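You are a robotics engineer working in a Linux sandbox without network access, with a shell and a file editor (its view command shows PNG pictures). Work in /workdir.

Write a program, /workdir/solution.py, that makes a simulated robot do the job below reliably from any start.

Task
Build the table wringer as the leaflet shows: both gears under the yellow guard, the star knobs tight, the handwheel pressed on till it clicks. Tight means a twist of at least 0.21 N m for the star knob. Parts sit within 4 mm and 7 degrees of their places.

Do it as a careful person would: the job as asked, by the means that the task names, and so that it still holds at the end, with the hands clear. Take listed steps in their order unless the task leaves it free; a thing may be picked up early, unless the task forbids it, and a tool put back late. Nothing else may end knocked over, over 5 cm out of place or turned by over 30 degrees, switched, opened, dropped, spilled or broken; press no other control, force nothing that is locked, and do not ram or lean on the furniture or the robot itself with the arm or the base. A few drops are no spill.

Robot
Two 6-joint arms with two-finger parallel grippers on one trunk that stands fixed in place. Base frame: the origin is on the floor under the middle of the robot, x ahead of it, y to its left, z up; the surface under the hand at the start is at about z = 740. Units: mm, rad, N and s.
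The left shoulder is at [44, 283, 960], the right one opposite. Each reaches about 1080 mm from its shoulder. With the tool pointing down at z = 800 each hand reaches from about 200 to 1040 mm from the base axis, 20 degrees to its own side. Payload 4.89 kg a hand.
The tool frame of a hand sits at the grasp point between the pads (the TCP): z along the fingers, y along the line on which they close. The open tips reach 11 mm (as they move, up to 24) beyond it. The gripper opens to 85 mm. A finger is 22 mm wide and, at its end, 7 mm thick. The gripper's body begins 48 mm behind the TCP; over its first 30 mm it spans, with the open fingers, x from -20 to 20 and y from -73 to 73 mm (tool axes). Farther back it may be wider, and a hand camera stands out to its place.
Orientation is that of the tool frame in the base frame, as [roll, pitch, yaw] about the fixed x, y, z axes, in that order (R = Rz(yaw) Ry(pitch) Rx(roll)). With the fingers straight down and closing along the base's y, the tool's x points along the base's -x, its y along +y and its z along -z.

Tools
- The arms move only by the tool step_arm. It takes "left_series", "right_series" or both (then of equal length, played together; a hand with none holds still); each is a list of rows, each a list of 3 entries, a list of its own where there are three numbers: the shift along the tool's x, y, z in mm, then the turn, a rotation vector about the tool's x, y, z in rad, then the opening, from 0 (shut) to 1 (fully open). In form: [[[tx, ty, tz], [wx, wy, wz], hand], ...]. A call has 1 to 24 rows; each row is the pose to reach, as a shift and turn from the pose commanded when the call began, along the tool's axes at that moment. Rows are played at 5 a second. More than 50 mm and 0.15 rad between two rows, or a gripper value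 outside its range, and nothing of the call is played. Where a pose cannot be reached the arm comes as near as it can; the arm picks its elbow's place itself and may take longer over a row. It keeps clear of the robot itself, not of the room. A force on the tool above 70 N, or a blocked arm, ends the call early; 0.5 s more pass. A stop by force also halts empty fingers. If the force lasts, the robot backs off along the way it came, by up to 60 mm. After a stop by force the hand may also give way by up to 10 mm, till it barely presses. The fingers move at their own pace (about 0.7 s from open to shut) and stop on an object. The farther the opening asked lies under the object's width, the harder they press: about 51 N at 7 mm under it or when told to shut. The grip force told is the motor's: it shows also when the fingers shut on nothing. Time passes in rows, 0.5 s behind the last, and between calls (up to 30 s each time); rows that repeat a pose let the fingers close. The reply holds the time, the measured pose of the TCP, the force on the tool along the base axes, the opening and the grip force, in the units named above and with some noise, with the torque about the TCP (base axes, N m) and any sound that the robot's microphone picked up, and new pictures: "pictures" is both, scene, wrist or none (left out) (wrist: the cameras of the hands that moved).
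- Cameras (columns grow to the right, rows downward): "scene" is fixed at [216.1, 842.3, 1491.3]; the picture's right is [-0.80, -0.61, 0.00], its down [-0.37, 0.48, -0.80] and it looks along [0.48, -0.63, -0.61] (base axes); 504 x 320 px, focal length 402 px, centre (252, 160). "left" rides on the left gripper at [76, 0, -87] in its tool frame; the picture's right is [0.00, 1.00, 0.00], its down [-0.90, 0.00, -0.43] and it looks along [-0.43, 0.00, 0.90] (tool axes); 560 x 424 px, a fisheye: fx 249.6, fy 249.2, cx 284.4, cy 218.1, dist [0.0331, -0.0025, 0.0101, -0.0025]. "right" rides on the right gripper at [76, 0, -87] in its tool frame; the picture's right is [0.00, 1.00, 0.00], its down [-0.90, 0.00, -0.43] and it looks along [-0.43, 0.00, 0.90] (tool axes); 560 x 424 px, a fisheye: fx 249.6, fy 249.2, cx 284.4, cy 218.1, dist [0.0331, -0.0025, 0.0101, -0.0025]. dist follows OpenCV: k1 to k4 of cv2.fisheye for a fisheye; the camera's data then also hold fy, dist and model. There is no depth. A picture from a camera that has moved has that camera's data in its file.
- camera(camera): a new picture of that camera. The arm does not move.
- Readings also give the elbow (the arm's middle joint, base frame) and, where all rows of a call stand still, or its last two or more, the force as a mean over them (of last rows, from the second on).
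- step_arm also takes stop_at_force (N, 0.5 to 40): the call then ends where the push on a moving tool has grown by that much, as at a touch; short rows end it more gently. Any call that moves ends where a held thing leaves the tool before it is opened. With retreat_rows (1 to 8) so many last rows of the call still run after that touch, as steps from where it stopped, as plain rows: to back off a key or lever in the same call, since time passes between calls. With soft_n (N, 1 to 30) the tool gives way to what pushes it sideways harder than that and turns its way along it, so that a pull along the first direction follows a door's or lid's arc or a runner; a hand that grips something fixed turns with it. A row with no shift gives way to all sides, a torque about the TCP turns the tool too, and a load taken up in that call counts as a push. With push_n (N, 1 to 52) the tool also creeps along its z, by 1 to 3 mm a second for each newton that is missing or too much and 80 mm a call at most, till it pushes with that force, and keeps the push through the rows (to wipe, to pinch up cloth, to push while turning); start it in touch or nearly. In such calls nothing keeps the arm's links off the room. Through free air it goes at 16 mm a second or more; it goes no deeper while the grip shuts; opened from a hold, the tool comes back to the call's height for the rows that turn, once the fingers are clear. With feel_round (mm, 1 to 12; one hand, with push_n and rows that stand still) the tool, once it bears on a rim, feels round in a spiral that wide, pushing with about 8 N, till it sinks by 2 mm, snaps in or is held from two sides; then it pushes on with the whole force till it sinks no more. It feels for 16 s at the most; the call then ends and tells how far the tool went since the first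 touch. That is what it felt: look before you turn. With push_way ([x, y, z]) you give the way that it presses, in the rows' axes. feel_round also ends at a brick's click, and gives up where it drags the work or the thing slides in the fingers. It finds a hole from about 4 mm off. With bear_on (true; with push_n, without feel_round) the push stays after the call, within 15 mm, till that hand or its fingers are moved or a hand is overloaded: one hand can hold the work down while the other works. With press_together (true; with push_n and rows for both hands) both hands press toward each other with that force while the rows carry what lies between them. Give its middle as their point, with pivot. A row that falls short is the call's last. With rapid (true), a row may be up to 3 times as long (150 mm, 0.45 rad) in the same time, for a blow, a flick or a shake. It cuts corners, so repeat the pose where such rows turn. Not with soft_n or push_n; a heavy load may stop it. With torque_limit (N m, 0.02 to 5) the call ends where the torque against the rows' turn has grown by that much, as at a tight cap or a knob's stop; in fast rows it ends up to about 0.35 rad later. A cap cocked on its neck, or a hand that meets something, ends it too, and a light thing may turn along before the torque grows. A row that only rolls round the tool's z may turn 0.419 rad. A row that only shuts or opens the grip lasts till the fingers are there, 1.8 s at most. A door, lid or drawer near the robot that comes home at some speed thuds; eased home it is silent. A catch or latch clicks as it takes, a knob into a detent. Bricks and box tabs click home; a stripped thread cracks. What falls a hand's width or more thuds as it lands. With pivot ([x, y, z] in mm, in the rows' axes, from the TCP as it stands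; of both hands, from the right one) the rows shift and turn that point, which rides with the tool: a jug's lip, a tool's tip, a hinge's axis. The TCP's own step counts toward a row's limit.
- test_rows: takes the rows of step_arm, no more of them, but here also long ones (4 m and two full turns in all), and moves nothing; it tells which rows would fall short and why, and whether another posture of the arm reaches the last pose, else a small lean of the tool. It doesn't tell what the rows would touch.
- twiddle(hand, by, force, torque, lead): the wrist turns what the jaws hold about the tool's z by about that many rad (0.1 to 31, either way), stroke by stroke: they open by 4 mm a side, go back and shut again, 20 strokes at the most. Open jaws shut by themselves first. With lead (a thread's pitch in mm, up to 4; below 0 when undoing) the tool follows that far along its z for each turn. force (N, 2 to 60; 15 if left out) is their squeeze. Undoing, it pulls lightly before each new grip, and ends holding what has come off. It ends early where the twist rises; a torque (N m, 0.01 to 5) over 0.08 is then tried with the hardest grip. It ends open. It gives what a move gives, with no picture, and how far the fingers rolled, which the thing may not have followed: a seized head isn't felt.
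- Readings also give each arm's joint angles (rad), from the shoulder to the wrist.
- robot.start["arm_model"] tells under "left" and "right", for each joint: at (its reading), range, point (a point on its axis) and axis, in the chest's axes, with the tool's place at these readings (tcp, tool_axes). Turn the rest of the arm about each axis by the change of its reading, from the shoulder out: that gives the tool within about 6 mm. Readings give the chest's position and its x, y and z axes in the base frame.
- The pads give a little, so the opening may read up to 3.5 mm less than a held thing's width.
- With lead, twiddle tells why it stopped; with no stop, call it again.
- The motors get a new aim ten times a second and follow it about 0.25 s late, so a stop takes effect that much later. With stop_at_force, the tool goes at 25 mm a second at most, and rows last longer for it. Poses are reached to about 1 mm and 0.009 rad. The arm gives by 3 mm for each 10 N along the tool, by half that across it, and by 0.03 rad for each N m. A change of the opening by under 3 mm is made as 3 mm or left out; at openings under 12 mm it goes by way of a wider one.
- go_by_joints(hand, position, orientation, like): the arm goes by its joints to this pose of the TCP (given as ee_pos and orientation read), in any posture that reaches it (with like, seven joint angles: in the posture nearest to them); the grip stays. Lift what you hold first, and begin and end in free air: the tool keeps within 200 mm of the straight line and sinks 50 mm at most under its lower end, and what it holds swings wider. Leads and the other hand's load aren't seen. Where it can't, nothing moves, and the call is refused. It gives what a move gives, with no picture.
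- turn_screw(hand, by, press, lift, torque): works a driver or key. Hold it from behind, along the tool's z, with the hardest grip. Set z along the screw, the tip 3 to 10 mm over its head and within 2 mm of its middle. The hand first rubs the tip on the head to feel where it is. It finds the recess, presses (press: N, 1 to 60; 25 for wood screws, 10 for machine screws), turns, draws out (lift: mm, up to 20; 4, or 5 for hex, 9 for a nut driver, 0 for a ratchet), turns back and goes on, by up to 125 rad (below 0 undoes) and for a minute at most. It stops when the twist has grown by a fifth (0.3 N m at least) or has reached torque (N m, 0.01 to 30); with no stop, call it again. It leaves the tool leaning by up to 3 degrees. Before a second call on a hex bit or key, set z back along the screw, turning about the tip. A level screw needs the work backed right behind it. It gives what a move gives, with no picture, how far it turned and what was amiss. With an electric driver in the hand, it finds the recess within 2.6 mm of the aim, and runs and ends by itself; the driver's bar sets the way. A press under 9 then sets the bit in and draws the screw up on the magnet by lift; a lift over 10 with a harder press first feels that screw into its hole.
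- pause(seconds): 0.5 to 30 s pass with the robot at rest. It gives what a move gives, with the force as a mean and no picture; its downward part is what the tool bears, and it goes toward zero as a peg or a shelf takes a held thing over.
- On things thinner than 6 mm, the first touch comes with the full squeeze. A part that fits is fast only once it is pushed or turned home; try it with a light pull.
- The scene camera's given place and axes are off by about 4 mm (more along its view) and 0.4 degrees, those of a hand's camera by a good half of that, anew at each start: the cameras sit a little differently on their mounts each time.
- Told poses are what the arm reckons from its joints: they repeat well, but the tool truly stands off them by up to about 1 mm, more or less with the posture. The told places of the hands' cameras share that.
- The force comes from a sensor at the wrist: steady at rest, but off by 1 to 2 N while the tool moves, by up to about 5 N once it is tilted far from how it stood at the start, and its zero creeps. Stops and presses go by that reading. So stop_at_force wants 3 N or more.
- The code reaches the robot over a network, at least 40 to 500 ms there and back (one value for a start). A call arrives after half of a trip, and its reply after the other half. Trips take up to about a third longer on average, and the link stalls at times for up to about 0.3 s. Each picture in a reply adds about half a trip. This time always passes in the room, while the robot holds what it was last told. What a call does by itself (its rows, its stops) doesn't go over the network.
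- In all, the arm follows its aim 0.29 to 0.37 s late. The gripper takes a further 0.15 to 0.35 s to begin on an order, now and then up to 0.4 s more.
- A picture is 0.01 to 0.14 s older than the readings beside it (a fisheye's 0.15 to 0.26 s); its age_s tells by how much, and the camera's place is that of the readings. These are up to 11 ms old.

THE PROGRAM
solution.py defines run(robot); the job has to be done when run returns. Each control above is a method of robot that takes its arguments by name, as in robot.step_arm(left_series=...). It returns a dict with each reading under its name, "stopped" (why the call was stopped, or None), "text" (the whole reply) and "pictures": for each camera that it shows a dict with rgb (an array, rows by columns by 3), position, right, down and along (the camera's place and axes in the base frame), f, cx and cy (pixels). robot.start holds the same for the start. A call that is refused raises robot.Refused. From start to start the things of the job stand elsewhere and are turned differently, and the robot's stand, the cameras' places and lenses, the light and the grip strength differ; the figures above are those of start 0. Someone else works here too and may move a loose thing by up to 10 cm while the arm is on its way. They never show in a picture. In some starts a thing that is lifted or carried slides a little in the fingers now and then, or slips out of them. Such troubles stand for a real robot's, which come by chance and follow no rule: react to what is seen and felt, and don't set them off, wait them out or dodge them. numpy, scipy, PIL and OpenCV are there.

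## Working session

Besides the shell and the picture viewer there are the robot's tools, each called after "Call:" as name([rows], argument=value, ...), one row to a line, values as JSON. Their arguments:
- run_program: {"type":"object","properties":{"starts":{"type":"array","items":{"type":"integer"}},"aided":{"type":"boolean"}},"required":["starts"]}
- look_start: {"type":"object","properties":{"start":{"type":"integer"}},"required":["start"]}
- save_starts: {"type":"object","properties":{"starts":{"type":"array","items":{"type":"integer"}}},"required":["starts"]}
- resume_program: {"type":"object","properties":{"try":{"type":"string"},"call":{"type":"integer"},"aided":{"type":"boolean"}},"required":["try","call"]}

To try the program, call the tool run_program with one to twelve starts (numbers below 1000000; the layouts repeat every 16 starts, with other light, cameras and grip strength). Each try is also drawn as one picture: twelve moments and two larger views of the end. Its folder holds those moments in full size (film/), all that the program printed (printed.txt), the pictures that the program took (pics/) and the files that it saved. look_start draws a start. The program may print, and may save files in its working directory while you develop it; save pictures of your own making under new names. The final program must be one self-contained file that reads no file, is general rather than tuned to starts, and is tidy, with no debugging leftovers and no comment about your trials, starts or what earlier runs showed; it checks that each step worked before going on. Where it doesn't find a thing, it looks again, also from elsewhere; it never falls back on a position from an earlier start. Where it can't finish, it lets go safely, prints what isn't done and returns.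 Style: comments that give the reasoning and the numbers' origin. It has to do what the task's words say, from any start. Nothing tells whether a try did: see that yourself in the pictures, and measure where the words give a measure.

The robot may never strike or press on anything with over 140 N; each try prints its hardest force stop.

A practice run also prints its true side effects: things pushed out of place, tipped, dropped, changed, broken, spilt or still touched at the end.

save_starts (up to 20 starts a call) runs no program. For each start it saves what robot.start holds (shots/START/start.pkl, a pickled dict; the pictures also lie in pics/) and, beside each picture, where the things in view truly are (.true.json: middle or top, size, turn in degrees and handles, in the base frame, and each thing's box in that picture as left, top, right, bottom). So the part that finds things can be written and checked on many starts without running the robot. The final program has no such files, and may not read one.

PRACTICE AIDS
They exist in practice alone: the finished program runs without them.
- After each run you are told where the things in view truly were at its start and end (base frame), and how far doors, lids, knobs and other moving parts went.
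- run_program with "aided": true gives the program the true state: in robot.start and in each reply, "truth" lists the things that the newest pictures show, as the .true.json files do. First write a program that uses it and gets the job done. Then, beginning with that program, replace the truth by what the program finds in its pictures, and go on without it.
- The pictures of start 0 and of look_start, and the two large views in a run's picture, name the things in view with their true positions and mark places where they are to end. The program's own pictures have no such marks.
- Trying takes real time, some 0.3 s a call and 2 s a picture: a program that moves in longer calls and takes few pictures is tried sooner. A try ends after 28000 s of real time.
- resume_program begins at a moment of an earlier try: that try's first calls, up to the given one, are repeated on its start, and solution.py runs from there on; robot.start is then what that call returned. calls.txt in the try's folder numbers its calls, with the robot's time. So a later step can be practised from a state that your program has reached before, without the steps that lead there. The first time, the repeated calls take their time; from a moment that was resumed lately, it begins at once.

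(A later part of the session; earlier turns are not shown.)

Call:
run_program(starts=[140,141,142,143,144,145,146,147,148,149,150,151])

```text
start 140: the program ran to its end; ended at 1178 s after 559 calls; force stops 0; side effects: none; picture: runs/067_start140/film.png
truly, at the start (base frame, mm): wringer frame middle [889.0, -110.0, 827.0], turned -83.0 degrees; drip pan middle [917.0, 264.0, 748.0], turned 3.0 degrees; bronze bearing block middle [823.0, 107.0, 750.0], turned 35.0 degrees; black pressure block middle [676.0, -475.0, 754.0], turned 50.0 degrees; red spring middle [769.0, 199.0, 750.0], turned -76.0 degrees; bronze bearing block middle [835.0, 344.0, 750.0], turned 152.0 degrees; black pressure block middle [667.0, -207.0, 754.0], turned 62.0 degrees; red spring middle [762.0, 245.0, 750.0], turned 62.0 degrees; cream roller middle [735.0, 21.0, 766.0], turned 3.0 degrees; blue roller middle [670.0, 31.0, 766.0], turned 3.0 degrees; feed board middle [904.0, -363.0, 756.0], turned 24.0 degrees; feed board middle [941.0, -446.0, 756.0], turned 24.0 degrees; yellow gear guard middle [1079.0, 155.0, 784.0], turned -42.0 degrees; top bar middle [829.0, 472.0, 746.0], turned -161.0 degrees; star knob middle [650.0, 234.0, 749.0], turned 179.0 degrees; star knob middle [653.0, 349.0, 749.0], turned -50.0 degrees
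truly, at the end (base frame, mm): wringer frame middle [854.0, 18.0, 827.0], turned -85.0 degrees; drip pan middle [856.0, 3.0, 762.0], turned -85.0 degrees; black pressure block middle [865.0, -112.0, 863.0], turned 95.0 degrees; red spring middle [845.0, 117.0, 878.0], turned -54.0 degrees; bronze bearing block middle [845.0, 118.0, 786.0], turned 95.0 degrees; black pressure block middle [845.0, 117.0, 863.0], turned 96.0 degrees; red spring middle [865.0, -113.0, 878.0], turned 25.0 degrees; cream roller middle [856.0, 1.0, 804.0], turned 5.0 degrees; blue roller middle [854.0, 14.0, 840.0], turned 5.0 degrees; feed board middle [918.0, 9.0, 818.0], turned 95.0 degrees; feed board middle [792.0, -2.0, 818.0], turned 95.0 degrees; yellow gear guard middle [843.0, 143.0, 822.0], turned -86.0 degrees; top bar middle [856.0, 3.0, 896.0], turned 95.0 degrees; star knob middle [845.0, -114.0, 911.0], turned 178.0 degrees; star knob middle [867.0, 119.0, 911.0], turned -15.0 degrees; red handwheel middle [871.0, -158.0, 804.0], turned 5.0 degrees
Done: finding the parts
Trouble: the bronze block slipped out of the hand
Done: placing the frame
Trouble: the bronze block slipped out of the hand
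Done: bronze block
Done: bronze block
Done: drip pan
Done: cream roller
Done: blue roller
Done: black block
Done: black block
Done: spring
Done: spring
Done: guard
Done: top bar
Done: star knob
Done: star knob
Done: far feed board
Done: near feed board
Done: handwheel
Done: pressing the handwheel on

start 141: the program ran to its end; ended at 980 s after 462 calls; force stops 0; side effects: none; picture: runs/067_start141/film.png
truly, at the start (base frame, mm): wringer frame middle [851.0, -24.0, 827.0], turned -87.0 degrees; drip pan middle [938.0, 333.0, 748.0], turned -14.0 degrees; bronze bearing block middle [829.0, 245.0, 750.0], turned 141.0 degrees; black pressure block middle [784.0, -543.0, 754.0], turned -157.0 degrees; red spring middle [687.0, 231.0, 750.0], turned -79.0 degrees; bronze bearing block middle [1015.0, -16.0, 750.0], turned -122.0 degrees; black pressure block middle [723.0, -444.0, 754.0], turned 1.0 degrees; red spring middle [619.0, 224.0, 750.0], turned -4.0 degrees; cream roller middle [695.0, -7.0, 766.0], turned -1.0 degrees; blue roller middle [632.0, 7.0, 766.0], turned -1.0 degrees; feed board middle [937.0, -295.0, 756.0], turned 3.0 degrees; feed board middle [941.0, -385.0, 756.0], turned 3.0 degrees; yellow gear guard middle [972.0, 160.0, 784.0], turned -6.0 degrees; top bar middle [828.0, 489.0, 746.0], turned -161.0 degrees; star knob middle [769.0, 209.0, 749.0], turned 135.0 degrees; star knob middle [641.0, 531.0, 749.0], turned 71.0 degrees
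truly, at the end (base frame, mm): wringer frame middle [822.0, 14.0, 827.0], turned -91.0 degrees; drip pan middle [821.0, -1.0, 762.0], turned -91.0 degrees; black pressure block middle [823.0, 114.0, 863.0], turned -91.0 degrees; black pressure block middle [820.0, -116.0, 863.0], turned 89.0 degrees; red spring middle [818.0, -116.0, 878.0], turned -49.0 degrees; cream roller middle [823.0, -3.0, 804.0], turned -1.0 degrees; blue roller middle [821.0, 9.0, 840.0], turned -1.0 degrees; feed board middle [885.0, -2.0, 818.0], turned 89.0 degrees; feed board middle [759.0, 0.0, 818.0], turned 89.0 degrees; yellow gear guard middle [824.0, 140.0, 822.0], turned -90.0 degrees; top bar middle [822.0, -1.0, 896.0], turned 89.0 degrees; star knob middle [799.0, -116.0, 911.0], turned -180.0 degrees; star knob middle [845.0, 113.0, 911.0], turned 70.0 degrees; red handwheel middle [820.0, -162.0, 804.0], turned -1.0 degrees; wheel stand middle [697.0, -267.0, 752.0], turned -91.0 degrees
Done: finding the parts
Done: placing the frame
Done: bronze block
Done: bronze block
Done: drip pan
Done: cream roller
Done: blue roller
Done: black block
Done: black block
Done: spring
Done: spring
Done: guard
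Done: top bar
Done: star knob
Done: star knob
Done: far feed board
Done: near feed board
Done: handwheel
Done: pressing the handwheel on

start 142: the program ran to its end; ended at 1607 s after 592 calls; force stops 0; side effects: none; picture: runs/067_start142/film.png
truly, at the start (base frame, mm): wringer frame middle [868.0, -65.0, 827.0], turned 98.0 degrees; drip pan middle [841.0, 530.0, 748.0], turned -11.0 degrees; bronze bearing block middle [901.0, 293.0, 750.0], turned 32.0 degrees; black pressure block middle [669.0, -490.0, 754.0], turned -62.0 degrees; red spring middle [662.0, 228.0, 750.0], turned 61.0 degrees; bronze bearing block middle [804.0, 166.0, 750.0], turned 148.0 degrees; black pressure block middle [654.0, -382.0, 754.0], turned -110.0 degrees; red spring middle [625.0, 352.0, 750.0], turned 174.0 degrees; cream roller middle [716.0, 0.0, 766.0], turned -4.0 degrees; blue roller middle [653.0, 18.0, 766.0], turned -4.0 degrees; feed board middle [896.0, -308.0, 756.0], turned 21.0 degrees; feed board middle [928.0, -391.0, 756.0], turned 21.0 degrees; yellow gear guard middle [887.0, 214.0, 784.0], turned 41.0 degrees; top bar middle [838.0, 421.0, 746.0], turned -1.0 degrees; star knob middle [817.0, 251.0, 749.0], turned 174.0 degrees; star knob middle [706.0, 231.0, 749.0], turned -94.0 degrees
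truly, at the end (base frame, mm): wringer frame middle [841.0, -40.0, 827.0], turned 91.0 degrees; drip pan middle [841.0, -26.0, 762.0], turned 91.0 degrees; black pressure block middle [844.0, -140.0, 863.0], turned -89.0 degrees; red spring middle [845.0, -141.0, 879.0], turned 17.0 degrees; bronze bearing block middle [840.0, 90.0, 786.0], turned 91.0 degrees; black pressure block middle [839.0, 90.0, 863.0], turned 91.0 degrees; red spring middle [837.0, 90.0, 878.0], turned -179.0 degrees; cream roller middle [841.0, -24.0, 804.0], turned -179.0 degrees; blue roller middle [842.0, -36.0, 840.0], turned 1.0 degrees; feed board middle [778.0, -26.0, 818.0], turned 91.0 degrees; feed board middle [904.0, -24.0, 818.0], turned 91.0 degrees; yellow gear guard middle [843.0, -167.0, 822.0], turned 90.0 degrees; top bar middle [841.0, -26.0, 896.0], turned -89.0 degrees; star knob middle [861.0, 90.0, 911.0], turned -167.0 degrees; star knob middle [822.0, -141.0, 911.0], turned -81.0 degrees; red handwheel middle [839.0, 136.0, 804.0], turned 1.0 degrees
Done: finding the parts
Done: placing the frame
Done: bronze block
Trouble: the bronze block is not where it was
Done: bronze block
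Done: drip pan
Done: cream roller
Done: blue roller
Done: black block
Done: black block
Done: spring
Done: spring
Done: guard
Done: top bar
Done: star knob
Done: star knob
Done: far feed board
Done: near feed board
Trouble: the handwheel does not go in
Done: handwheel
Done: pressing the handwheel on

start 143: the program ran to its end; ended at 1115 s after 512 calls; force stops 0; side effects: none; picture: runs/067_start143/film.png
truly, at the start (base frame, mm): wringer frame middle [848.0, 12.0, 827.0], turned -91.0 degrees; drip pan middle [862.0, 337.0, 748.0], turned -4.0 degrees; bronze bearing block middle [670.0, 187.0, 750.0], turned 116.0 degrees; black pressure block middle [664.0, -191.0, 754.0], turned 68.0 degrees; red spring middle [886.0, 199.0, 750.0], turned 64.0 degrees; bronze bearing block middle [993.0, 1.0, 750.0], turned 99.0 degrees; black pressure block middle [655.0, -298.0, 754.0], turned 90.0 degrees; red spring middle [767.0, 239.0, 750.0], turned 3.0 degrees; cream roller middle [721.0, -3.0, 766.0], turned 0.0 degrees; blue roller middle [657.0, 11.0, 766.0], turned 0.0 degrees; feed board middle [908.0, -341.0, 756.0], turned -21.0 degrees; feed board middle [875.0, -425.0, 756.0], turned -21.0 degrees; yellow gear guard middle [1008.0, 185.0, 784.0], turned 160.0 degrees; top bar middle [943.0, 421.0, 746.0], turned 2.0 degrees; star knob middle [775.0, 427.0, 749.0], turned -10.0 degrees; star knob middle [670.0, 361.0, 749.0], turned 160.0 degrees
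truly, at the end (base frame, mm): wringer frame middle [847.0, 12.0, 827.0], turned -91.0 degrees; drip pan middle [847.0, -2.0, 762.0], turned 89.0 degrees; bronze bearing block middle [849.0, 113.0, 786.0], turned 89.0 degrees; black pressure block middle [849.0, 113.0, 863.0], turned 89.0 degrees; red spring middle [847.0, -117.0, 878.0], turned 97.0 degrees; black pressure block middle [846.0, -117.0, 863.0], turned 89.0 degrees; cream roller middle [847.0, -4.0, 804.0], turned -1.0 degrees; blue roller middle [848.0, 9.0, 840.0], turned -1.0 degrees; feed board middle [784.0, -2.0, 818.0], turned 89.0 degrees; feed board middle [910.0, -3.0, 818.0], turned 89.0 degrees; yellow gear guard middle [848.0, 139.0, 822.0], turned -91.0 degrees; top bar middle [847.0, -2.0, 896.0], turned -91.0 degrees; star knob middle [824.0, -117.0, 911.0], turned -8.0 degrees; star knob middle [870.0, 112.0, 911.0], turned 173.0 degrees; red handwheel middle [845.0, -164.0, 804.0], turned -1.0 degrees
Done: finding the parts
Done: placing the frame
Trouble: the fingers missed the bronze block
Done: bronze block
Done: bronze block
Done: drip pan
Done: cream roller
Done: blue roller
Done: black block
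Done: black block
Done: spring
Done: spring
Done: guard
Done: top bar
Done: star knob
Done: star knob
Done: far feed board
Done: near feed board
Done: handwheel
Done: pressing the handwheel on

start 144: the program ran to its end; ended at 988 s after 497 calls; force stops 0; side effects: none; picture: runs/067_start144/film.png
truly, at the start (base frame, mm): wringer frame middle [876.0, 39.0, 827.0], turned -100.0 degrees; drip pan middle [845.0, 375.0, 748.0], turned 0.0 degrees; bronze bearing block middle [936.0, 238.0, 750.0], turned -153.0 degrees; black pressure block middle [608.0, -162.0, 754.0], turned -177.0 degrees; red spring middle [883.0, 270.0, 750.0], turned 54.0 degrees; bronze bearing block middle [650.0, 353.0, 750.0], turned -89.0 degrees; black pressure block middle [654.0, -281.0, 754.0], turned -84.0 degrees; red spring middle [682.0, 399.0, 750.0], turned 148.0 degrees; cream roller middle [701.0, 6.0, 766.0], turned 1.0 degrees; blue roller middle [637.0, 19.0, 766.0], turned 1.0 degrees; feed board middle [885.0, -272.0, 756.0], turned 13.0 degrees; feed board middle [906.0, -360.0, 756.0], turned 13.0 degrees; yellow gear guard middle [1034.0, 342.0, 784.0], turned -46.0 degrees; top bar middle [814.0, 554.0, 746.0], turned 109.0 degrees; star knob middle [648.0, 205.0, 749.0], turned -12.0 degrees; star knob middle [814.0, 261.0, 749.0], turned 115.0 degrees
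truly, at the end (base frame, mm): wringer frame middle [832.0, 40.0, 827.0], turned -91.0 degrees; drip pan middle [832.0, 26.0, 762.0], turned 89.0 degrees; black pressure block middle [834.0, 141.0, 863.0], turned -91.0 degrees; red spring middle [831.0, -90.0, 879.0], turned 76.0 degrees; black pressure block middle [830.0, -90.0, 863.0], turned -91.0 degrees; cream roller middle [831.0, 24.0, 804.0], turned -1.0 degrees; blue roller middle [832.0, 37.0, 840.0], turned -1.0 degrees; feed board middle [894.0, 24.0, 818.0], turned 89.0 degrees; feed board middle [768.0, 26.0, 818.0], turned 89.0 degrees; yellow gear guard middle [833.0, 167.0, 822.0], turned -91.0 degrees; top bar middle [831.0, 25.0, 896.0], turned -91.0 degrees; star knob middle [808.0, -89.0, 911.0], turned 11.0 degrees; star knob middle [855.0, 140.0, 911.0], turned 143.0 degrees; red handwheel middle [829.0, -136.0, 804.0], turned -1.0 degrees
Done: finding the parts
Done: placing the frame
Done: bronze block
Done: bronze block
Done: drip pan
Done: cream roller
Done: blue roller
Done: black block
Done: black block
Done: spring
Done: spring
Done: guard
Done: top bar
Done: star knob
Done: star knob
Done: far feed board
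Done: near feed board
Done: handwheel
Done: pressing the handwheel on

start 145: the program ran to its end; ended at 1075 s after 522 calls; force stops 0; side effects: none; picture: runs/067_start145/film.png
truly, at the start (base frame, mm): wringer frame middle [947.0, 87.0, 827.0], turned -84.0 degrees; drip pan middle [911.0, 349.0, 748.0], turned -2.0 degrees; bronze bearing block middle [858.0, 614.0, 750.0], turned 127.0 degrees; black pressure block middle [738.0, -425.0, 754.0], turned -90.0 degrees; red spring middle [884.0, 274.0, 750.0], turned 158.0 degrees; bronze bearing block middle [682.0, 223.0, 750.0], turned -94.0 degrees; black pressure block middle [870.0, -148.0, 754.0], turned -165.0 degrees; red spring middle [801.0, 285.0, 750.0], turned -180.0 degrees; cream roller middle [796.0, 14.0, 766.0], turned 5.0 degrees; blue roller middle [731.0, 23.0, 766.0], turned 5.0 degrees; feed board middle [1024.0, -293.0, 756.0], turned -35.0 degrees; feed board middle [972.0, -367.0, 756.0], turned -35.0 degrees; yellow gear guard middle [782.0, 209.0, 784.0], turned 115.0 degrees; top bar middle [956.0, 475.0, 746.0], turned 6.0 degrees; star knob middle [737.0, 307.0, 749.0], turned 77.0 degrees; star knob middle [778.0, 480.0, 749.0], turned -175.0 degrees
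truly, at the end (base frame, mm): wringer frame middle [909.0, 89.0, 827.0], turned -84.0 degrees; drip pan middle [910.0, 75.0, 762.0], turned 96.0 degrees; black pressure block middle [898.0, 189.0, 863.0], turned -84.0 degrees; red spring middle [922.0, -40.0, 878.0], turned -171.0 degrees; black pressure block middle [923.0, -40.0, 863.0], turned 96.0 degrees; red spring middle [897.0, 189.0, 878.0], turned -172.0 degrees; cream roller middle [912.0, 73.0, 804.0], turned 6.0 degrees; blue roller middle [909.0, 85.0, 840.0], turned 6.0 degrees; feed board middle [848.0, 68.0, 818.0], turned 96.0 degrees; feed board middle [973.0, 82.0, 818.0], turned 96.0 degrees; yellow gear guard middle [895.0, 215.0, 822.0], turned -84.0 degrees; top bar middle [911.0, 75.0, 896.0], turned -84.0 degrees; star knob middle [920.0, 191.0, 911.0], turned 89.0 degrees; star knob middle [902.0, -42.0, 911.0], turned -149.0 degrees; red handwheel middle [929.0, -85.0, 804.0], turned 6.0 degrees
Done: finding the parts
Done: placing the frame
Done: bronze block
Done: bronze block
Done: drip pan
Done: cream roller
Done: blue roller
Done: black block
Done: black block
Done: spring
Done: spring
Done: guard
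Done: top bar
Done: star knob
Done: star knob
Done: far feed board
Done: near feed board
Done: handwheel
Done: pressing the handwheel on

start 146: the program ran to its end; ended at 1174 s after 511 calls; force stops 0; side effects: none; picture: runs/067_start146/film.png
truly, at the start (base frame, mm): wringer frame middle [860.0, -75.0, 827.0], turned 85.0 degrees; drip pan middle [969.0, 273.0, 748.0], turned 159.0 degrees; bronze bearing block middle [775.0, 238.0, 750.0], turned 34.0 degrees; black pressure block middle [810.0, -477.0, 754.0], turned -162.0 degrees; red spring middle [648.0, 188.0, 750.0], turned -172.0 degrees; bronze bearing block middle [1042.0, 161.0, 750.0], turned -121.0 degrees; black pressure block middle [749.0, -344.0, 754.0], turned -146.0 degrees; red spring middle [725.0, 234.0, 750.0], turned -38.0 degrees; cream roller middle [717.0, -6.0, 766.0], turned 5.0 degrees; blue roller middle [652.0, 1.0, 766.0], turned 5.0 degrees; feed board middle [896.0, -314.0, 756.0], turned -3.0 degrees; feed board middle [892.0, -404.0, 756.0], turned -3.0 degrees; yellow gear guard middle [712.0, 309.0, 784.0], turned 24.0 degrees; top bar middle [935.0, 474.0, 746.0], turned 0.0 degrees; star knob middle [800.0, 310.0, 749.0], turned 77.0 degrees; star knob middle [655.0, 384.0, 749.0], turned -43.0 degrees
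truly, at the end (base frame, mm): wringer frame middle [839.0, 12.0, 827.0], turned 88.0 degrees; drip pan middle [840.0, 26.0, 762.0], turned 89.0 degrees; bronze bearing block middle [843.0, 141.0, 786.0], turned 88.0 degrees; black pressure block middle [835.0, -89.0, 863.0], turned -92.0 degrees; red spring middle [835.0, -89.0, 878.0], turned 153.0 degrees; black pressure block middle [843.0, 141.0, 863.0], turned 88.0 degrees; cream roller middle [839.0, 28.0, 804.0], turned -2.0 degrees; blue roller middle [840.0, 15.0, 840.0], turned -2.0 degrees; feed board middle [902.0, 24.0, 818.0], turned 88.0 degrees; feed board middle [776.0, 29.0, 818.0], turned 88.0 degrees; yellow gear guard middle [834.0, -115.0, 822.0], turned 88.0 degrees; top bar middle [839.0, 27.0, 896.0], turned -92.0 degrees; star knob middle [865.0, 141.0, 911.0], turned 89.0 degrees; star knob middle [814.0, -88.0, 911.0], turned -55.0 degrees; red handwheel middle [844.0, 188.0, 804.0], turned -2.0 degrees; wheel stand middle [682.0, -217.0, 752.0], turned -94.0 degrees
Done: finding the parts
Done: placing the frame
Trouble: the fingers missed the bronze block
Done: bronze block
Done: bronze block
Done: drip pan
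Done: cream roller
Done: blue roller
Done: black block
Done: black block
Done: spring
Done: spring
Done: guard
Done: top bar
Done: star knob
Done: star knob
Done: far feed board
Done: near feed board
Done: handwheel
Done: pressing the handwheel on

start 147: the program ran to its end; ended at 1043 s after 493 calls; force stops 0; side effects: none; picture: runs/067_start147/film.png
truly, at the start (base frame, mm): wringer frame middle [923.0, 6.0, 827.0], turned -107.0 degrees; drip pan middle [1007.0, 275.0, 748.0], turned 177.0 degrees; bronze bearing block middle [654.0, 156.0, 750.0], turned 164.0 degrees; black pressure block middle [958.0, -235.0, 754.0], turned -141.0 degrees; red spring middle [709.0, 498.0, 750.0], turned 7.0 degrees; bronze bearing block middle [653.0, 348.0, 750.0], turned -42.0 degrees; black pressure block middle [635.0, -379.0, 754.0], turned 153.0 degrees; red spring middle [716.0, 262.0, 750.0], turned -119.0 degrees; cream roller middle [726.0, -39.0, 766.0], turned -1.0 degrees; blue roller middle [662.0, -24.0, 766.0], turned -1.0 degrees; feed board middle [773.0, -364.0, 756.0], turned 27.0 degrees; feed board middle [814.0, -445.0, 756.0], turned 27.0 degrees; yellow gear guard middle [860.0, 215.0, 784.0], turned -137.0 degrees; top bar middle [908.0, 399.0, 746.0], turned 2.0 degrees; star knob middle [725.0, 435.0, 749.0], turned -20.0 degrees; star knob middle [855.0, 543.0, 749.0], turned 5.0 degrees
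truly, at the end (base frame, mm): wringer frame middle [851.0, 15.0, 827.0], turned -92.0 degrees; drip pan middle [850.0, -1.0, 765.0], turned 88.0 degrees; black pressure block middle [847.0, -115.0, 863.0], turned -92.0 degrees; black pressure block middle [853.0, 115.0, 863.0], turned 88.0 degrees; red spring middle [846.0, -115.0, 878.0], turned -151.0 degrees; cream roller middle [851.0, -2.0, 804.0], turned -2.0 degrees; blue roller middle [850.0, 11.0, 840.0], turned -2.0 degrees; feed board middle [913.0, -2.0, 818.0], turned 88.0 degrees; feed board middle [787.0, 1.0, 818.0], turned 88.0 degrees; yellow gear guard middle [854.0, 141.0, 822.0], turned -91.0 degrees; top bar middle [850.0, -1.0, 896.0], turned -92.0 degrees; star knob middle [875.0, 114.0, 911.0], turned -3.0 degrees; star knob middle [826.0, -115.0, 911.0], turned -4.0 degrees; red handwheel middle [847.0, -161.0, 804.0], turned -2.0 degrees; board rest middle [793.0, -404.0, 746.0], turned -63.0 degrees; wheel stand middle [676.0, -235.0, 752.0], turned -87.0 degrees
Done: finding the parts
Done: placing the frame
Done: bronze block
Done: bronze block
Done: drip pan
Done: cream roller
Done: blue roller
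Done: black block
Done: black block
Done: spring
Done: spring
Done: guard
Done: top bar
Done: star knob
Done: star knob
Done: far feed board
Done: near feed board
Done: handwheel
Done: pressing the handwheel on

start 148: the program ran to its end; ended at 1086 s after 510 calls; force stops 0; side effects: none; picture: runs/067_start148/film.png
truly, at the start (base frame, mm): wringer frame middle [895.0, 31.0, 827.0], turned -99.0 degrees; drip pan middle [961.0, 342.0, 748.0], turned 177.0 degrees; bronze bearing block middle [735.0, 399.0, 750.0], turned 171.0 degrees; black pressure block middle [630.0, -407.0, 754.0], turned -43.0 degrees; red spring middle [733.0, 256.0, 750.0], turned 53.0 degrees; bronze bearing block middle [814.0, 340.0, 750.0], turned -141.0 degrees; black pressure block middle [701.0, -410.0, 754.0], turned 72.0 degrees; red spring middle [649.0, 347.0, 750.0], turned -118.0 degrees; cream roller middle [729.0, 39.0, 766.0], turned 10.0 degrees; blue roller middle [663.0, 42.0, 766.0], turned 10.0 degrees; feed board middle [896.0, -251.0, 756.0], turned 20.0 degrees; feed board middle [927.0, -335.0, 756.0], turned 20.0 degrees; yellow gear guard middle [809.0, 265.0, 784.0], turned 151.0 degrees; top bar middle [781.0, 526.0, 746.0], turned 26.0 degrees; star knob middle [669.0, 260.0, 749.0], turned -27.0 degrees; star knob middle [1014.0, 415.0, 749.0], turned -14.0 degrees
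truly, at the end (base frame, mm): wringer frame middle [860.0, 66.0, 827.0], turned -92.0 degrees; drip pan middle [859.0, 52.0, 762.0], turned 88.0 degrees; black pressure block middle [855.0, -64.0, 863.0], turned -92.0 degrees; red spring middle [863.0, 166.0, 878.0], turned 106.0 degrees; bronze bearing block middle [863.0, 167.0, 786.0], turned -92.0 degrees; black pressure block middle [863.0, 167.0, 863.0], turned 88.0 degrees; red spring middle [854.0, -64.0, 878.0], turned -113.0 degrees; cream roller middle [860.0, 50.0, 804.0], turned -2.0 degrees; blue roller middle [859.0, 63.0, 840.0], turned -2.0 degrees; feed board middle [922.0, 49.0, 818.0], turned 88.0 degrees; feed board middle [796.0, 54.0, 818.0], turned 88.0 degrees; yellow gear guard middle [865.0, 192.0, 822.0], turned -92.0 degrees; top bar middle [859.0, 51.0, 896.0], turned -92.0 degrees; star knob middle [885.0, 165.0, 911.0], turned -5.0 degrees; star knob middle [834.0, -63.0, 911.0], turned -5.0 degrees; red handwheel middle [854.0, -110.0, 804.0], turned -2.0 degrees
Done: finding the parts
Done: placing the frame
Done: bronze block
Done: bronze block
Done: drip pan
Done: cream roller
Done: blue roller
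Done: black block
Done: black block
Done: spring
Done: spring
Done: guard
Done: top bar
Done: star knob
Done: star knob
Trouble: the feed board met something as it was put down
Done: far feed board
Done: near feed board
Done: handwheel
Done: pressing the handwheel on

start 149: the program ran to its end; ended at 1448 s after 619 calls; force stops 0; side effects: none; picture: runs/067_start149/film.png
truly, at the start (base frame, mm): wringer frame middle [989.0, -66.0, 827.0], turned -99.0 degrees; drip pan middle [969.0, 232.0, 748.0], turned 18.0 degrees; bronze bearing block middle [850.0, -30.0, 750.0], turned 38.0 degrees; black pressure block middle [846.0, -152.0, 754.0], turned 94.0 degrees; red spring middle [862.0, 120.0, 750.0], turned -12.0 degrees; bronze bearing block middle [725.0, 402.0, 750.0], turned 169.0 degrees; black pressure block middle [733.0, -419.0, 754.0], turned 34.0 degrees; red spring middle [957.0, 124.0, 750.0], turned -35.0 degrees; cream roller middle [765.0, -4.0, 766.0], turned -11.0 degrees; blue roller middle [704.0, 21.0, 766.0], turned -11.0 degrees; feed board middle [957.0, -347.0, 756.0], turned -9.0 degrees; feed board middle [943.0, -436.0, 756.0], turned -9.0 degrees; yellow gear guard middle [804.0, 453.0, 784.0], turned 109.0 degrees; top bar middle [915.0, 360.0, 746.0], turned -4.0 degrees; star knob middle [693.0, 214.0, 749.0], turned 23.0 degrees; star knob middle [668.0, 408.0, 749.0], turned -34.0 degrees
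truly, at the end (base frame, mm): wringer frame middle [900.0, 140.0, 827.0], turned -92.0 degrees; drip pan middle [900.0, 124.0, 762.0], turned 88.0 degrees; bronze bearing block middle [903.0, 240.0, 786.0], turned 88.0 degrees; black pressure block middle [904.0, 240.0, 863.0], turned 88.0 degrees; red spring middle [903.0, 239.0, 879.0], turned 10.0 degrees; black pressure block middle [896.0, 10.0, 863.0], turned -92.0 degrees; red spring middle [895.0, 10.0, 879.0], turned 9.0 degrees; cream roller middle [899.0, 123.0, 804.0], turned -2.0 degrees; blue roller middle [900.0, 136.0, 840.0], turned 178.0 degrees; feed board middle [836.0, 127.0, 818.0], turned 88.0 degrees; feed board middle [962.0, 122.0, 818.0], turned 88.0 degrees; yellow gear guard middle [904.0, 266.0, 822.0], turned -91.0 degrees; top bar middle [900.0, 124.0, 896.0], turned -92.0 degrees; star knob middle [925.0, 239.0, 911.0], turned 49.0 degrees; star knob middle [874.0, 10.0, 911.0], turned -43.0 degrees; red handwheel middle [894.0, -36.0, 804.0], turned -2.0 degrees
Done: finding the parts
Trouble: the drip pan slipped out of the hand
Done: placing the frame
Trouble: the bronze block is not where it was
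Done: bronze block
Done: bronze block
Done: drip pan
Done: cream roller
Done: blue roller
Done: black block
Done: black block
Done: spring
Done: spring
Done: guard
Done: top bar
Done: star knob
Done: star knob
Done: far feed board
Done: near feed board
Done: handwheel
Done: pressing the handwheel on

start 150: the program ran to its end; ended at 1179 s after 534 calls; force stops 0; side effects: none; picture: runs/067_start150/film.png
truly, at the start (base frame, mm): wringer frame middle [928.0, 6.0, 827.0], turned -77.0 degrees; drip pan middle [817.0, 352.0, 748.0], turned -6.0 degrees; bronze bearing block middle [774.0, 523.0, 750.0], turned 114.0 degrees; black pressure block middle [651.0, -454.0, 754.0], turned -123.0 degrees; red spring middle [655.0, 257.0, 750.0], turned 24.0 degrees; bronze bearing block middle [703.0, 251.0, 750.0], turned -155.0 degrees; black pressure block middle [728.0, -377.0, 754.0], turned 114.0 degrees; red spring middle [1022.0, 196.0, 750.0], turned -163.0 degrees; cream roller middle [731.0, 26.0, 766.0], turned 11.0 degrees; blue roller middle [666.0, 27.0, 766.0], turned 11.0 degrees; feed board middle [922.0, -310.0, 756.0], turned -9.0 degrees; feed board middle [908.0, -399.0, 756.0], turned -9.0 degrees; yellow gear guard middle [943.0, 267.0, 784.0], turned -28.0 degrees; top bar middle [749.0, 441.0, 746.0], turned 2.0 degrees; star knob middle [871.0, 589.0, 749.0], turned 140.0 degrees; star knob middle [684.0, 522.0, 749.0], turned 58.0 degrees
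truly, at the end (base frame, mm): wringer frame middle [850.0, 91.0, 827.0], turned -78.0 degrees; drip pan middle [854.0, 76.0, 762.0], turned -78.0 degrees; bronze bearing block middle [830.0, 190.0, 786.0], turned 102.0 degrees; black pressure block middle [830.0, 189.0, 863.0], turned -78.0 degrees; red spring middle [829.0, 189.0, 879.0], turned 47.0 degrees; black pressure block middle [876.0, -36.0, 863.0], turned 102.0 degrees; red spring middle [874.0, -37.0, 879.0], turned -137.0 degrees; cream roller middle [853.0, 75.0, 804.0], turned 12.0 degrees; blue roller middle [852.0, 88.0, 840.0], turned 12.0 degrees; feed board middle [915.0, 89.0, 818.0], turned 102.0 degrees; feed board middle [791.0, 64.0, 818.0], turned 102.0 degrees; yellow gear guard middle [825.0, 215.0, 822.0], turned -79.0 degrees; top bar middle [853.0, 77.0, 896.0], turned -79.0 degrees; star knob middle [855.0, -41.0, 911.0], turned 131.0 degrees; star knob middle [852.0, 193.0, 911.0], turned 77.0 degrees; red handwheel middle [885.0, -82.0, 804.0], turned 12.0 degrees
Done: finding the parts
Done: placing the frame
Done: bronze block
Done: bronze block
Trouble: the drip pan slipped out of the hand
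Trouble: the fingers met something at the drip pan
Done: drip pan
Done: cream roller
Done: blue roller
Done: black block
Done: black block
Trouble: the spring slipped out of the hand
Done: spring
Done: spring
Done: guard
Done: top bar
Done: star knob
Done: star knob
Done: far feed board
Done: near feed board
Done: handwheel
Done: pressing the handwheel on

start 151: the program ran to its end; ended at 1115 s after 510 calls; force stops 0; side effects: none; picture: runs/067_start151/film.png
truly, at the start (base frame, mm): wringer frame middle [867.0, -55.0, 827.0], turned 87.0 degrees; drip pan middle [876.0, 312.0, 748.0], turned 5.0 degrees; bronze bearing block middle [636.0, 258.0, 750.0], turned -104.0 degrees; black pressure block middle [744.0, -562.0, 754.0], turned 48.0 degrees; red spring middle [673.0, 176.0, 750.0], turned 24.0 degrees; bronze bearing block middle [923.0, 514.0, 750.0], turned 169.0 degrees; black pressure block middle [619.0, -312.0, 754.0], turned 172.0 degrees; red spring middle [649.0, 433.0, 750.0], turned -147.0 degrees; cream roller middle [734.0, -8.0, 766.0], turned -2.0 degrees; blue roller middle [670.0, 8.0, 766.0], turned -2.0 degrees; feed board middle [905.0, -348.0, 756.0], turned -3.0 degrees; feed board middle [901.0, -438.0, 756.0], turned -3.0 degrees; yellow gear guard middle [989.0, 229.0, 784.0], turned -128.0 degrees; top bar middle [851.0, 409.0, 746.0], turned -2.0 degrees; star knob middle [759.0, 543.0, 749.0], turned -58.0 degrees; star knob middle [809.0, 237.0, 749.0], turned -84.0 degrees
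truly, at the end (base frame, mm): wringer frame middle [857.0, 11.0, 827.0], turned 88.0 degrees; drip pan middle [858.0, 26.0, 762.0], turned 88.0 degrees; black pressure block middle [854.0, -89.0, 863.0], turned 88.0 degrees; red spring middle [853.0, -89.0, 879.0], turned -19.0 degrees; bronze bearing block middle [862.0, 141.0, 786.0], turned 88.0 degrees; black pressure block middle [861.0, 141.0, 863.0], turned -92.0 degrees; red spring middle [860.0, 142.0, 878.0], turned -162.0 degrees; cream roller middle [858.0, 28.0, 804.0], turned -2.0 degrees; blue roller middle [858.0, 14.0, 840.0], turned -2.0 degrees; feed board middle [921.0, 24.0, 818.0], turned 88.0 degrees; feed board middle [795.0, 29.0, 818.0], turned 88.0 degrees; yellow gear guard middle [854.0, -115.0, 822.0], turned 89.0 degrees; top bar middle [858.0, 27.0, 896.0], turned -92.0 degrees; star knob middle [833.0, -88.0, 911.0], turned -69.0 degrees; star knob middle [883.0, 141.0, 911.0], turned -52.0 degrees; red handwheel middle [863.0, 187.0, 804.0], turned -2.0 degrees
Done: finding the parts
Done: placing the frame
Done: bronze block
Trouble: the fingers missed the bronze block
Done: bronze block
Done: drip pan
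Done: cream roller
Done: blue roller
Done: black block
Done: black block
Done: spring
Done: spring
Done: guard
Done: top bar
Done: star knob
Done: star knob
Done: far feed board
Done: near feed board
Done: handwheel
Done: pressing the handwheel on
```

```bash
cd /workdir/dev; cat fin.py; ls ../runs/067_start147 | head -20; head -c 3000 ../runs/067_start147/printed.txt; cat pc.py cp.py
```

```text
# final errors of all parts against their seats, from the last truth that shows them (aided runs)
import sys,glob,pickle,os; sys.path.insert(0,'/workdir')
from solution import *
seats=[(s.kind,s.seat) for s in STEPS+KNOB_STEPS]+[(BOARD,shift(0,s*LEG_Y,LEG_TOP)) for s in BOTH]+[(WHEEL,WHEEL_SEAT)]
A={}
for r in sorted(glob.glob('/workdir/runs/'+sys.argv[1]+'_*')):
    if not os.path.exists(r+'/views.pkl') or 'jobs done 19' not in open(r+'/printed.txt').read(): continue
    V=pickle.load(open(r+'/views.pkl','rb')); last={}
    import re
    m=re.search(r'JOB 15 .* call (\d+)',open(r+'/trace.txt').read()); c0=int(m[1]) if m else 0
    for v in V:
        if v['call']<c0: continue
        F=[t for t in v['truth'] or [] if t['name']=='wringer frame']
        if not F: continue
        F=from_truth(F[0]).pose
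        for t in v['truth']:
            k=NAMES.get(t['name'],WHEEL if t['name']=='red handwheel' else None)
            for i,(kk,seat) in enumerate(seats):
                d=carry(inv(F),np.array(t['centre']))-carry(seat,kk.shape.middle)
                if kk is k and norm(d)<12: last[i]=np.r_[d,t['tilt'],(t['yaw']-yaw_of(F)/DEG+45)%90-45]
    for i in last: A.setdefault(i,[]).append((r[-2:],last[i]))
for i in sorted(A):
    M=np.array([a[1] for a in A[i]]); med=np.median(M,0); dev=norm((M-med)[:,:3]); j=dev.argmax()
    print(f'{seats[i][0].name:13s} n={len(M)} med {med[:4].round(1)} maxdev {dev.max():.1f}@{A[i][j][0]} {(M[j]-med)[:3].round(1)} tilts {sorted(M[:,3].astype(int).tolist())[-4:]} yaw {np.abs(M[:,4]).max():.0f}')
calls.txt
film
film.png
pics
printed.txt
solution.py
Done: finding the parts
Done: placing the frame
Done: bronze block
Done: bronze block
Done: drip pan
Done: cream roller
Done: blue roller
Done: black block
Done: black block
Done: spring
Done: spring
Done: guard
Done: top bar
Done: star knob
Done: star knob
Done: far feed board
Done: near feed board
Done: handwheel
Done: pressing the handwheel on
# pc.py run numbers [half]: crops round the fingertips of a run's own pictures
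import sys,glob,numpy as np,cv2
from PIL import Image
ims=[]; h=int(sys.argv[3]) if len(sys.argv)>3 else 110
for n in sys.argv[2].split(','):
    run,n=n.split(':') if ':' in n else (sys.argv[1],n)
    f=glob.glob(f'/workdir/runs/{run}/pics/{int(n):03d}_*.png')[0]; a=np.array(Image.open(f).convert('RGB'))
    a=cv2.resize(cv2.getRectSubPix(a,(2*h,2*h),(284,min(255,424-h))),(400,400),interpolation=cv2.INTER_CUBIC)[::-1,::-1]
    a=(255*(a/255.)**.75).astype(np.uint8).copy(); cv2.putText(a,f.split('/')[-1][:-4],(5,20),0,.6,(255,255,0),2); ims.append(a)
while len(ims)%4: ims.append(0*ims[0])
Image.fromarray(np.vstack([np.hstack(ims[i:i+4]) for i in range(0,len(ims),4)])).save('/workdir/view/a.png')
# cp.py run first last: camera calls -> picture numbers
import sys,glob
r='/workdir/runs/'+sys.argv[1]; C=[int(l.split()[0]) for l in open(r+'/calls.txt') if 'camera' in l]
F=sorted(int(f.split('/')[-1].split('_')[0]) for f in glob.glob(r+'/pics/*.png'))[-len(C):]
print(' '.join(f'{c}:{f}' for c,f in zip(C,F) if int(sys.argv[2])<=c<=int(sys.argv[3])))
```

View /workdir/runs/067_start147/film.png

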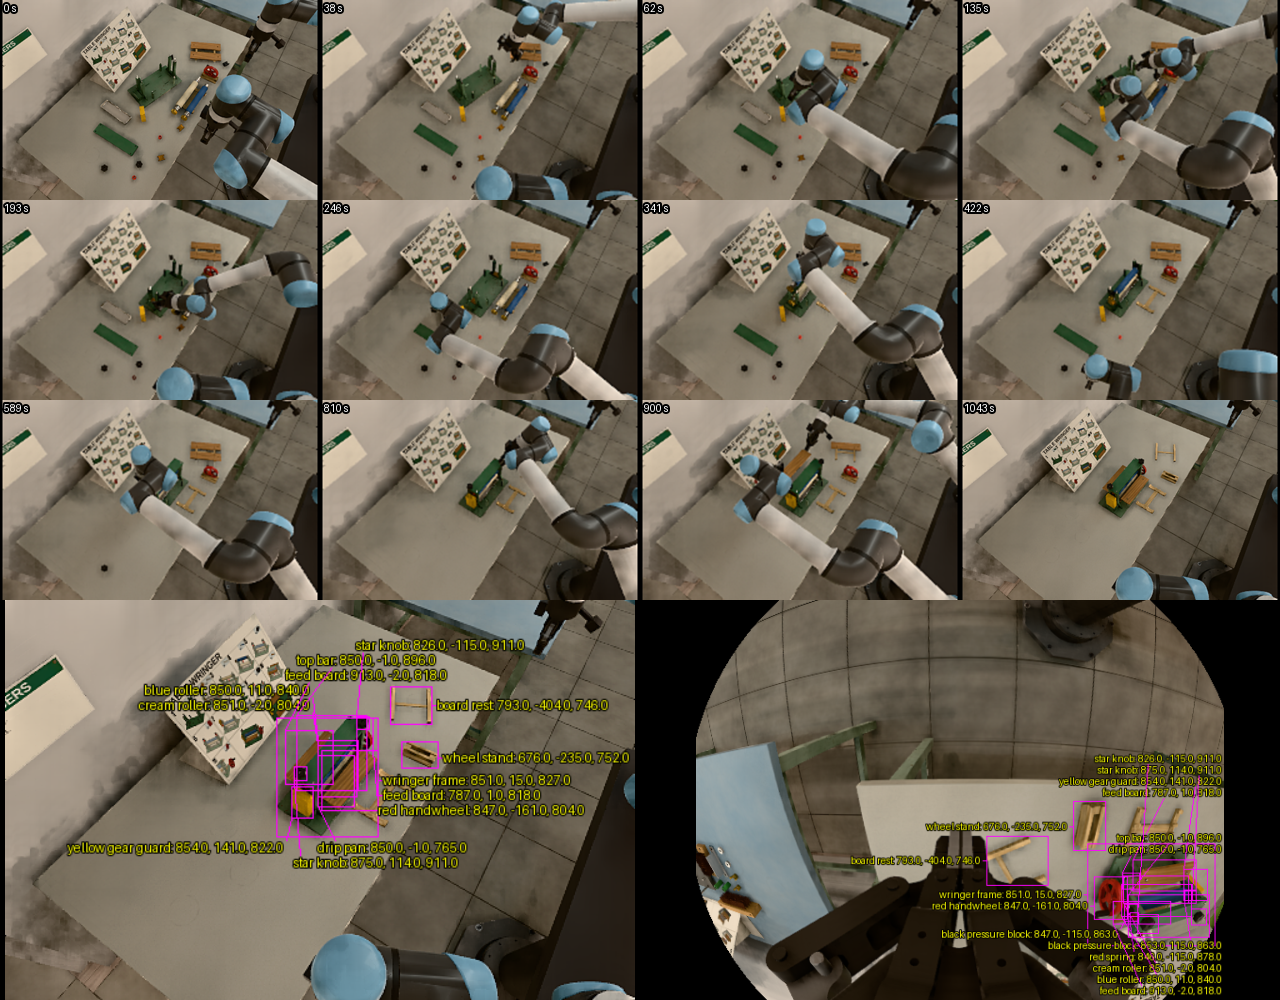

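```bash
cd /workdir/dev; awk '$0 ~ /./' ../runs/067_start147/calls.txt | sed -n 110,175p | cut -c1-200; python cp.py 067_start147 110 175; grep -n "PAN" src/*.py
```

```text
110 249.1 s step_arm
111 254.6 s step_arm
112 257.6 s step_arm
113 257.7 s camera
114 259.3 s step_arm
115 261.1 s step_arm
116 263.1 s step_arm
117 264.3 s step_arm
118 272.1 s step_arm
119 272.3 s camera
120 274.9 s step_arm
121 275.9 s step_arm
122 279.6 s step_arm
123 280.6 s step_arm
124 281.6 s step_arm
125 285.8 s step_arm
126 288.0 s step_arm
127 289.6 s step_arm
128 289.7 s camera
129 294.9 s step_arm
130 298.4 s step_arm
131 298.6 s camera
132 300.0 s step_arm
133 301.7 s step_arm
134 303.9 s step_arm
135 305.3 s step_arm
136 308.4 s step_arm
137 308.5 s camera
138 310.3 s step_arm
139 311.3 s step_arm
140 312.5 s step_arm
141 313.7 s step_arm
142 314.7 s step_arm
143 318.9 s step_arm
144 323.0 s step_arm
145 325.3 s step_arm
146 326.9 s step_arm
147 327.0 s camera
148 329.2 s step_arm
149 329.3 s camera
150 330.7 s step_arm
151 332.5 s step_arm
152 334.7 s step_arm
153 336.1 s step_arm
154 338.9 s step_arm
155 339.0 s camera
156 340.7 s step_arm
157 341.7 s step_arm
158 342.9 s step_arm
159 344.0 s step_arm
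160 345.1 s step_arm
161 347.9 s step_arm
162 349.4 s step_arm
163 351.0 s step_arm
164 351.2 s camera
165 355.8 s step_arm
166 359.0 s step_arm
167 359.1 s camera
168 360.7 s step_arm
169 362.5 s step_arm
170 364.5 s step_arm
171 365.9 s step_arm
172 373.1 s step_arm
173 374.3 s step_arm
174 374.5 s camera
175 376.1 s step_arm
113:139 119:146 128:157 131:160 137:167 147:178 149:180 155:186 164:196 167:200 174:207
src/20_shapes.py:216:PAN_FLOOR = Shape([box(span(95), span(28), (0, 1)).unseen(), box(span(93), span(26), (0, 2), "high")])
src/60_parts.py:206:PAN = Kind("drip pan", pan_shape(), "steel", 1, plank_grips((56, 16), 10, 3, range(-60, 61, 20), 50), 12, 2,
src/65_search.py:243:        screens = [Thing(PAN.shape, pose), *known]
src/65_search.py:244:        seen = sum(len(visible_edges(PAN_FLOOR, pose, view, screens)) for view in views)
src/65_search.py:245:        return seen * (fit(PAN_FLOOR, pose, views, [0.5] * 3 + [0.005] * 3, (3, 2), screens)[1] - 0.3)
src/65_search.py:247:    return max(pose, pose @ PAN.twins[1], key=vote)
src/65_search.py:297:    if kind is PAN:
src/65_search.py:307:    for lump in lumps(kind, views, known, [place])[:2] if kind is not PAN else []:
src/75_bench.py:11:SEARCH_ORDER = (BLUE, CREAM, BOARD, WHEEL, BAR, GUARD, SPRING, BRONZE, BLACK, KNOB, PAN)
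src/75_bench.py:147:            if kind is PAN:  # it has no colour of its own, but neither does it roll away
src/85_build.py:9:         + [Step(PAN, shift(0, 0, BASE_TOP), 90, 120),  # in over the legs, between the posts
src/85_build.py:16:PAN_PLAY = 13.0  # from an end of the seated pan to the post
src/85_build.py:66:                 for step in STEPS + KNOB_STEPS if step.kind in (PAN, BLUE, GUARD, BAR, KNOB)]
src/85_build.py:253:        error = PAN_PLAY - (arm.pose - tool)[:3, 3] @ along
src/85_build.py:260:            if arm.load.kind is PAN:
```

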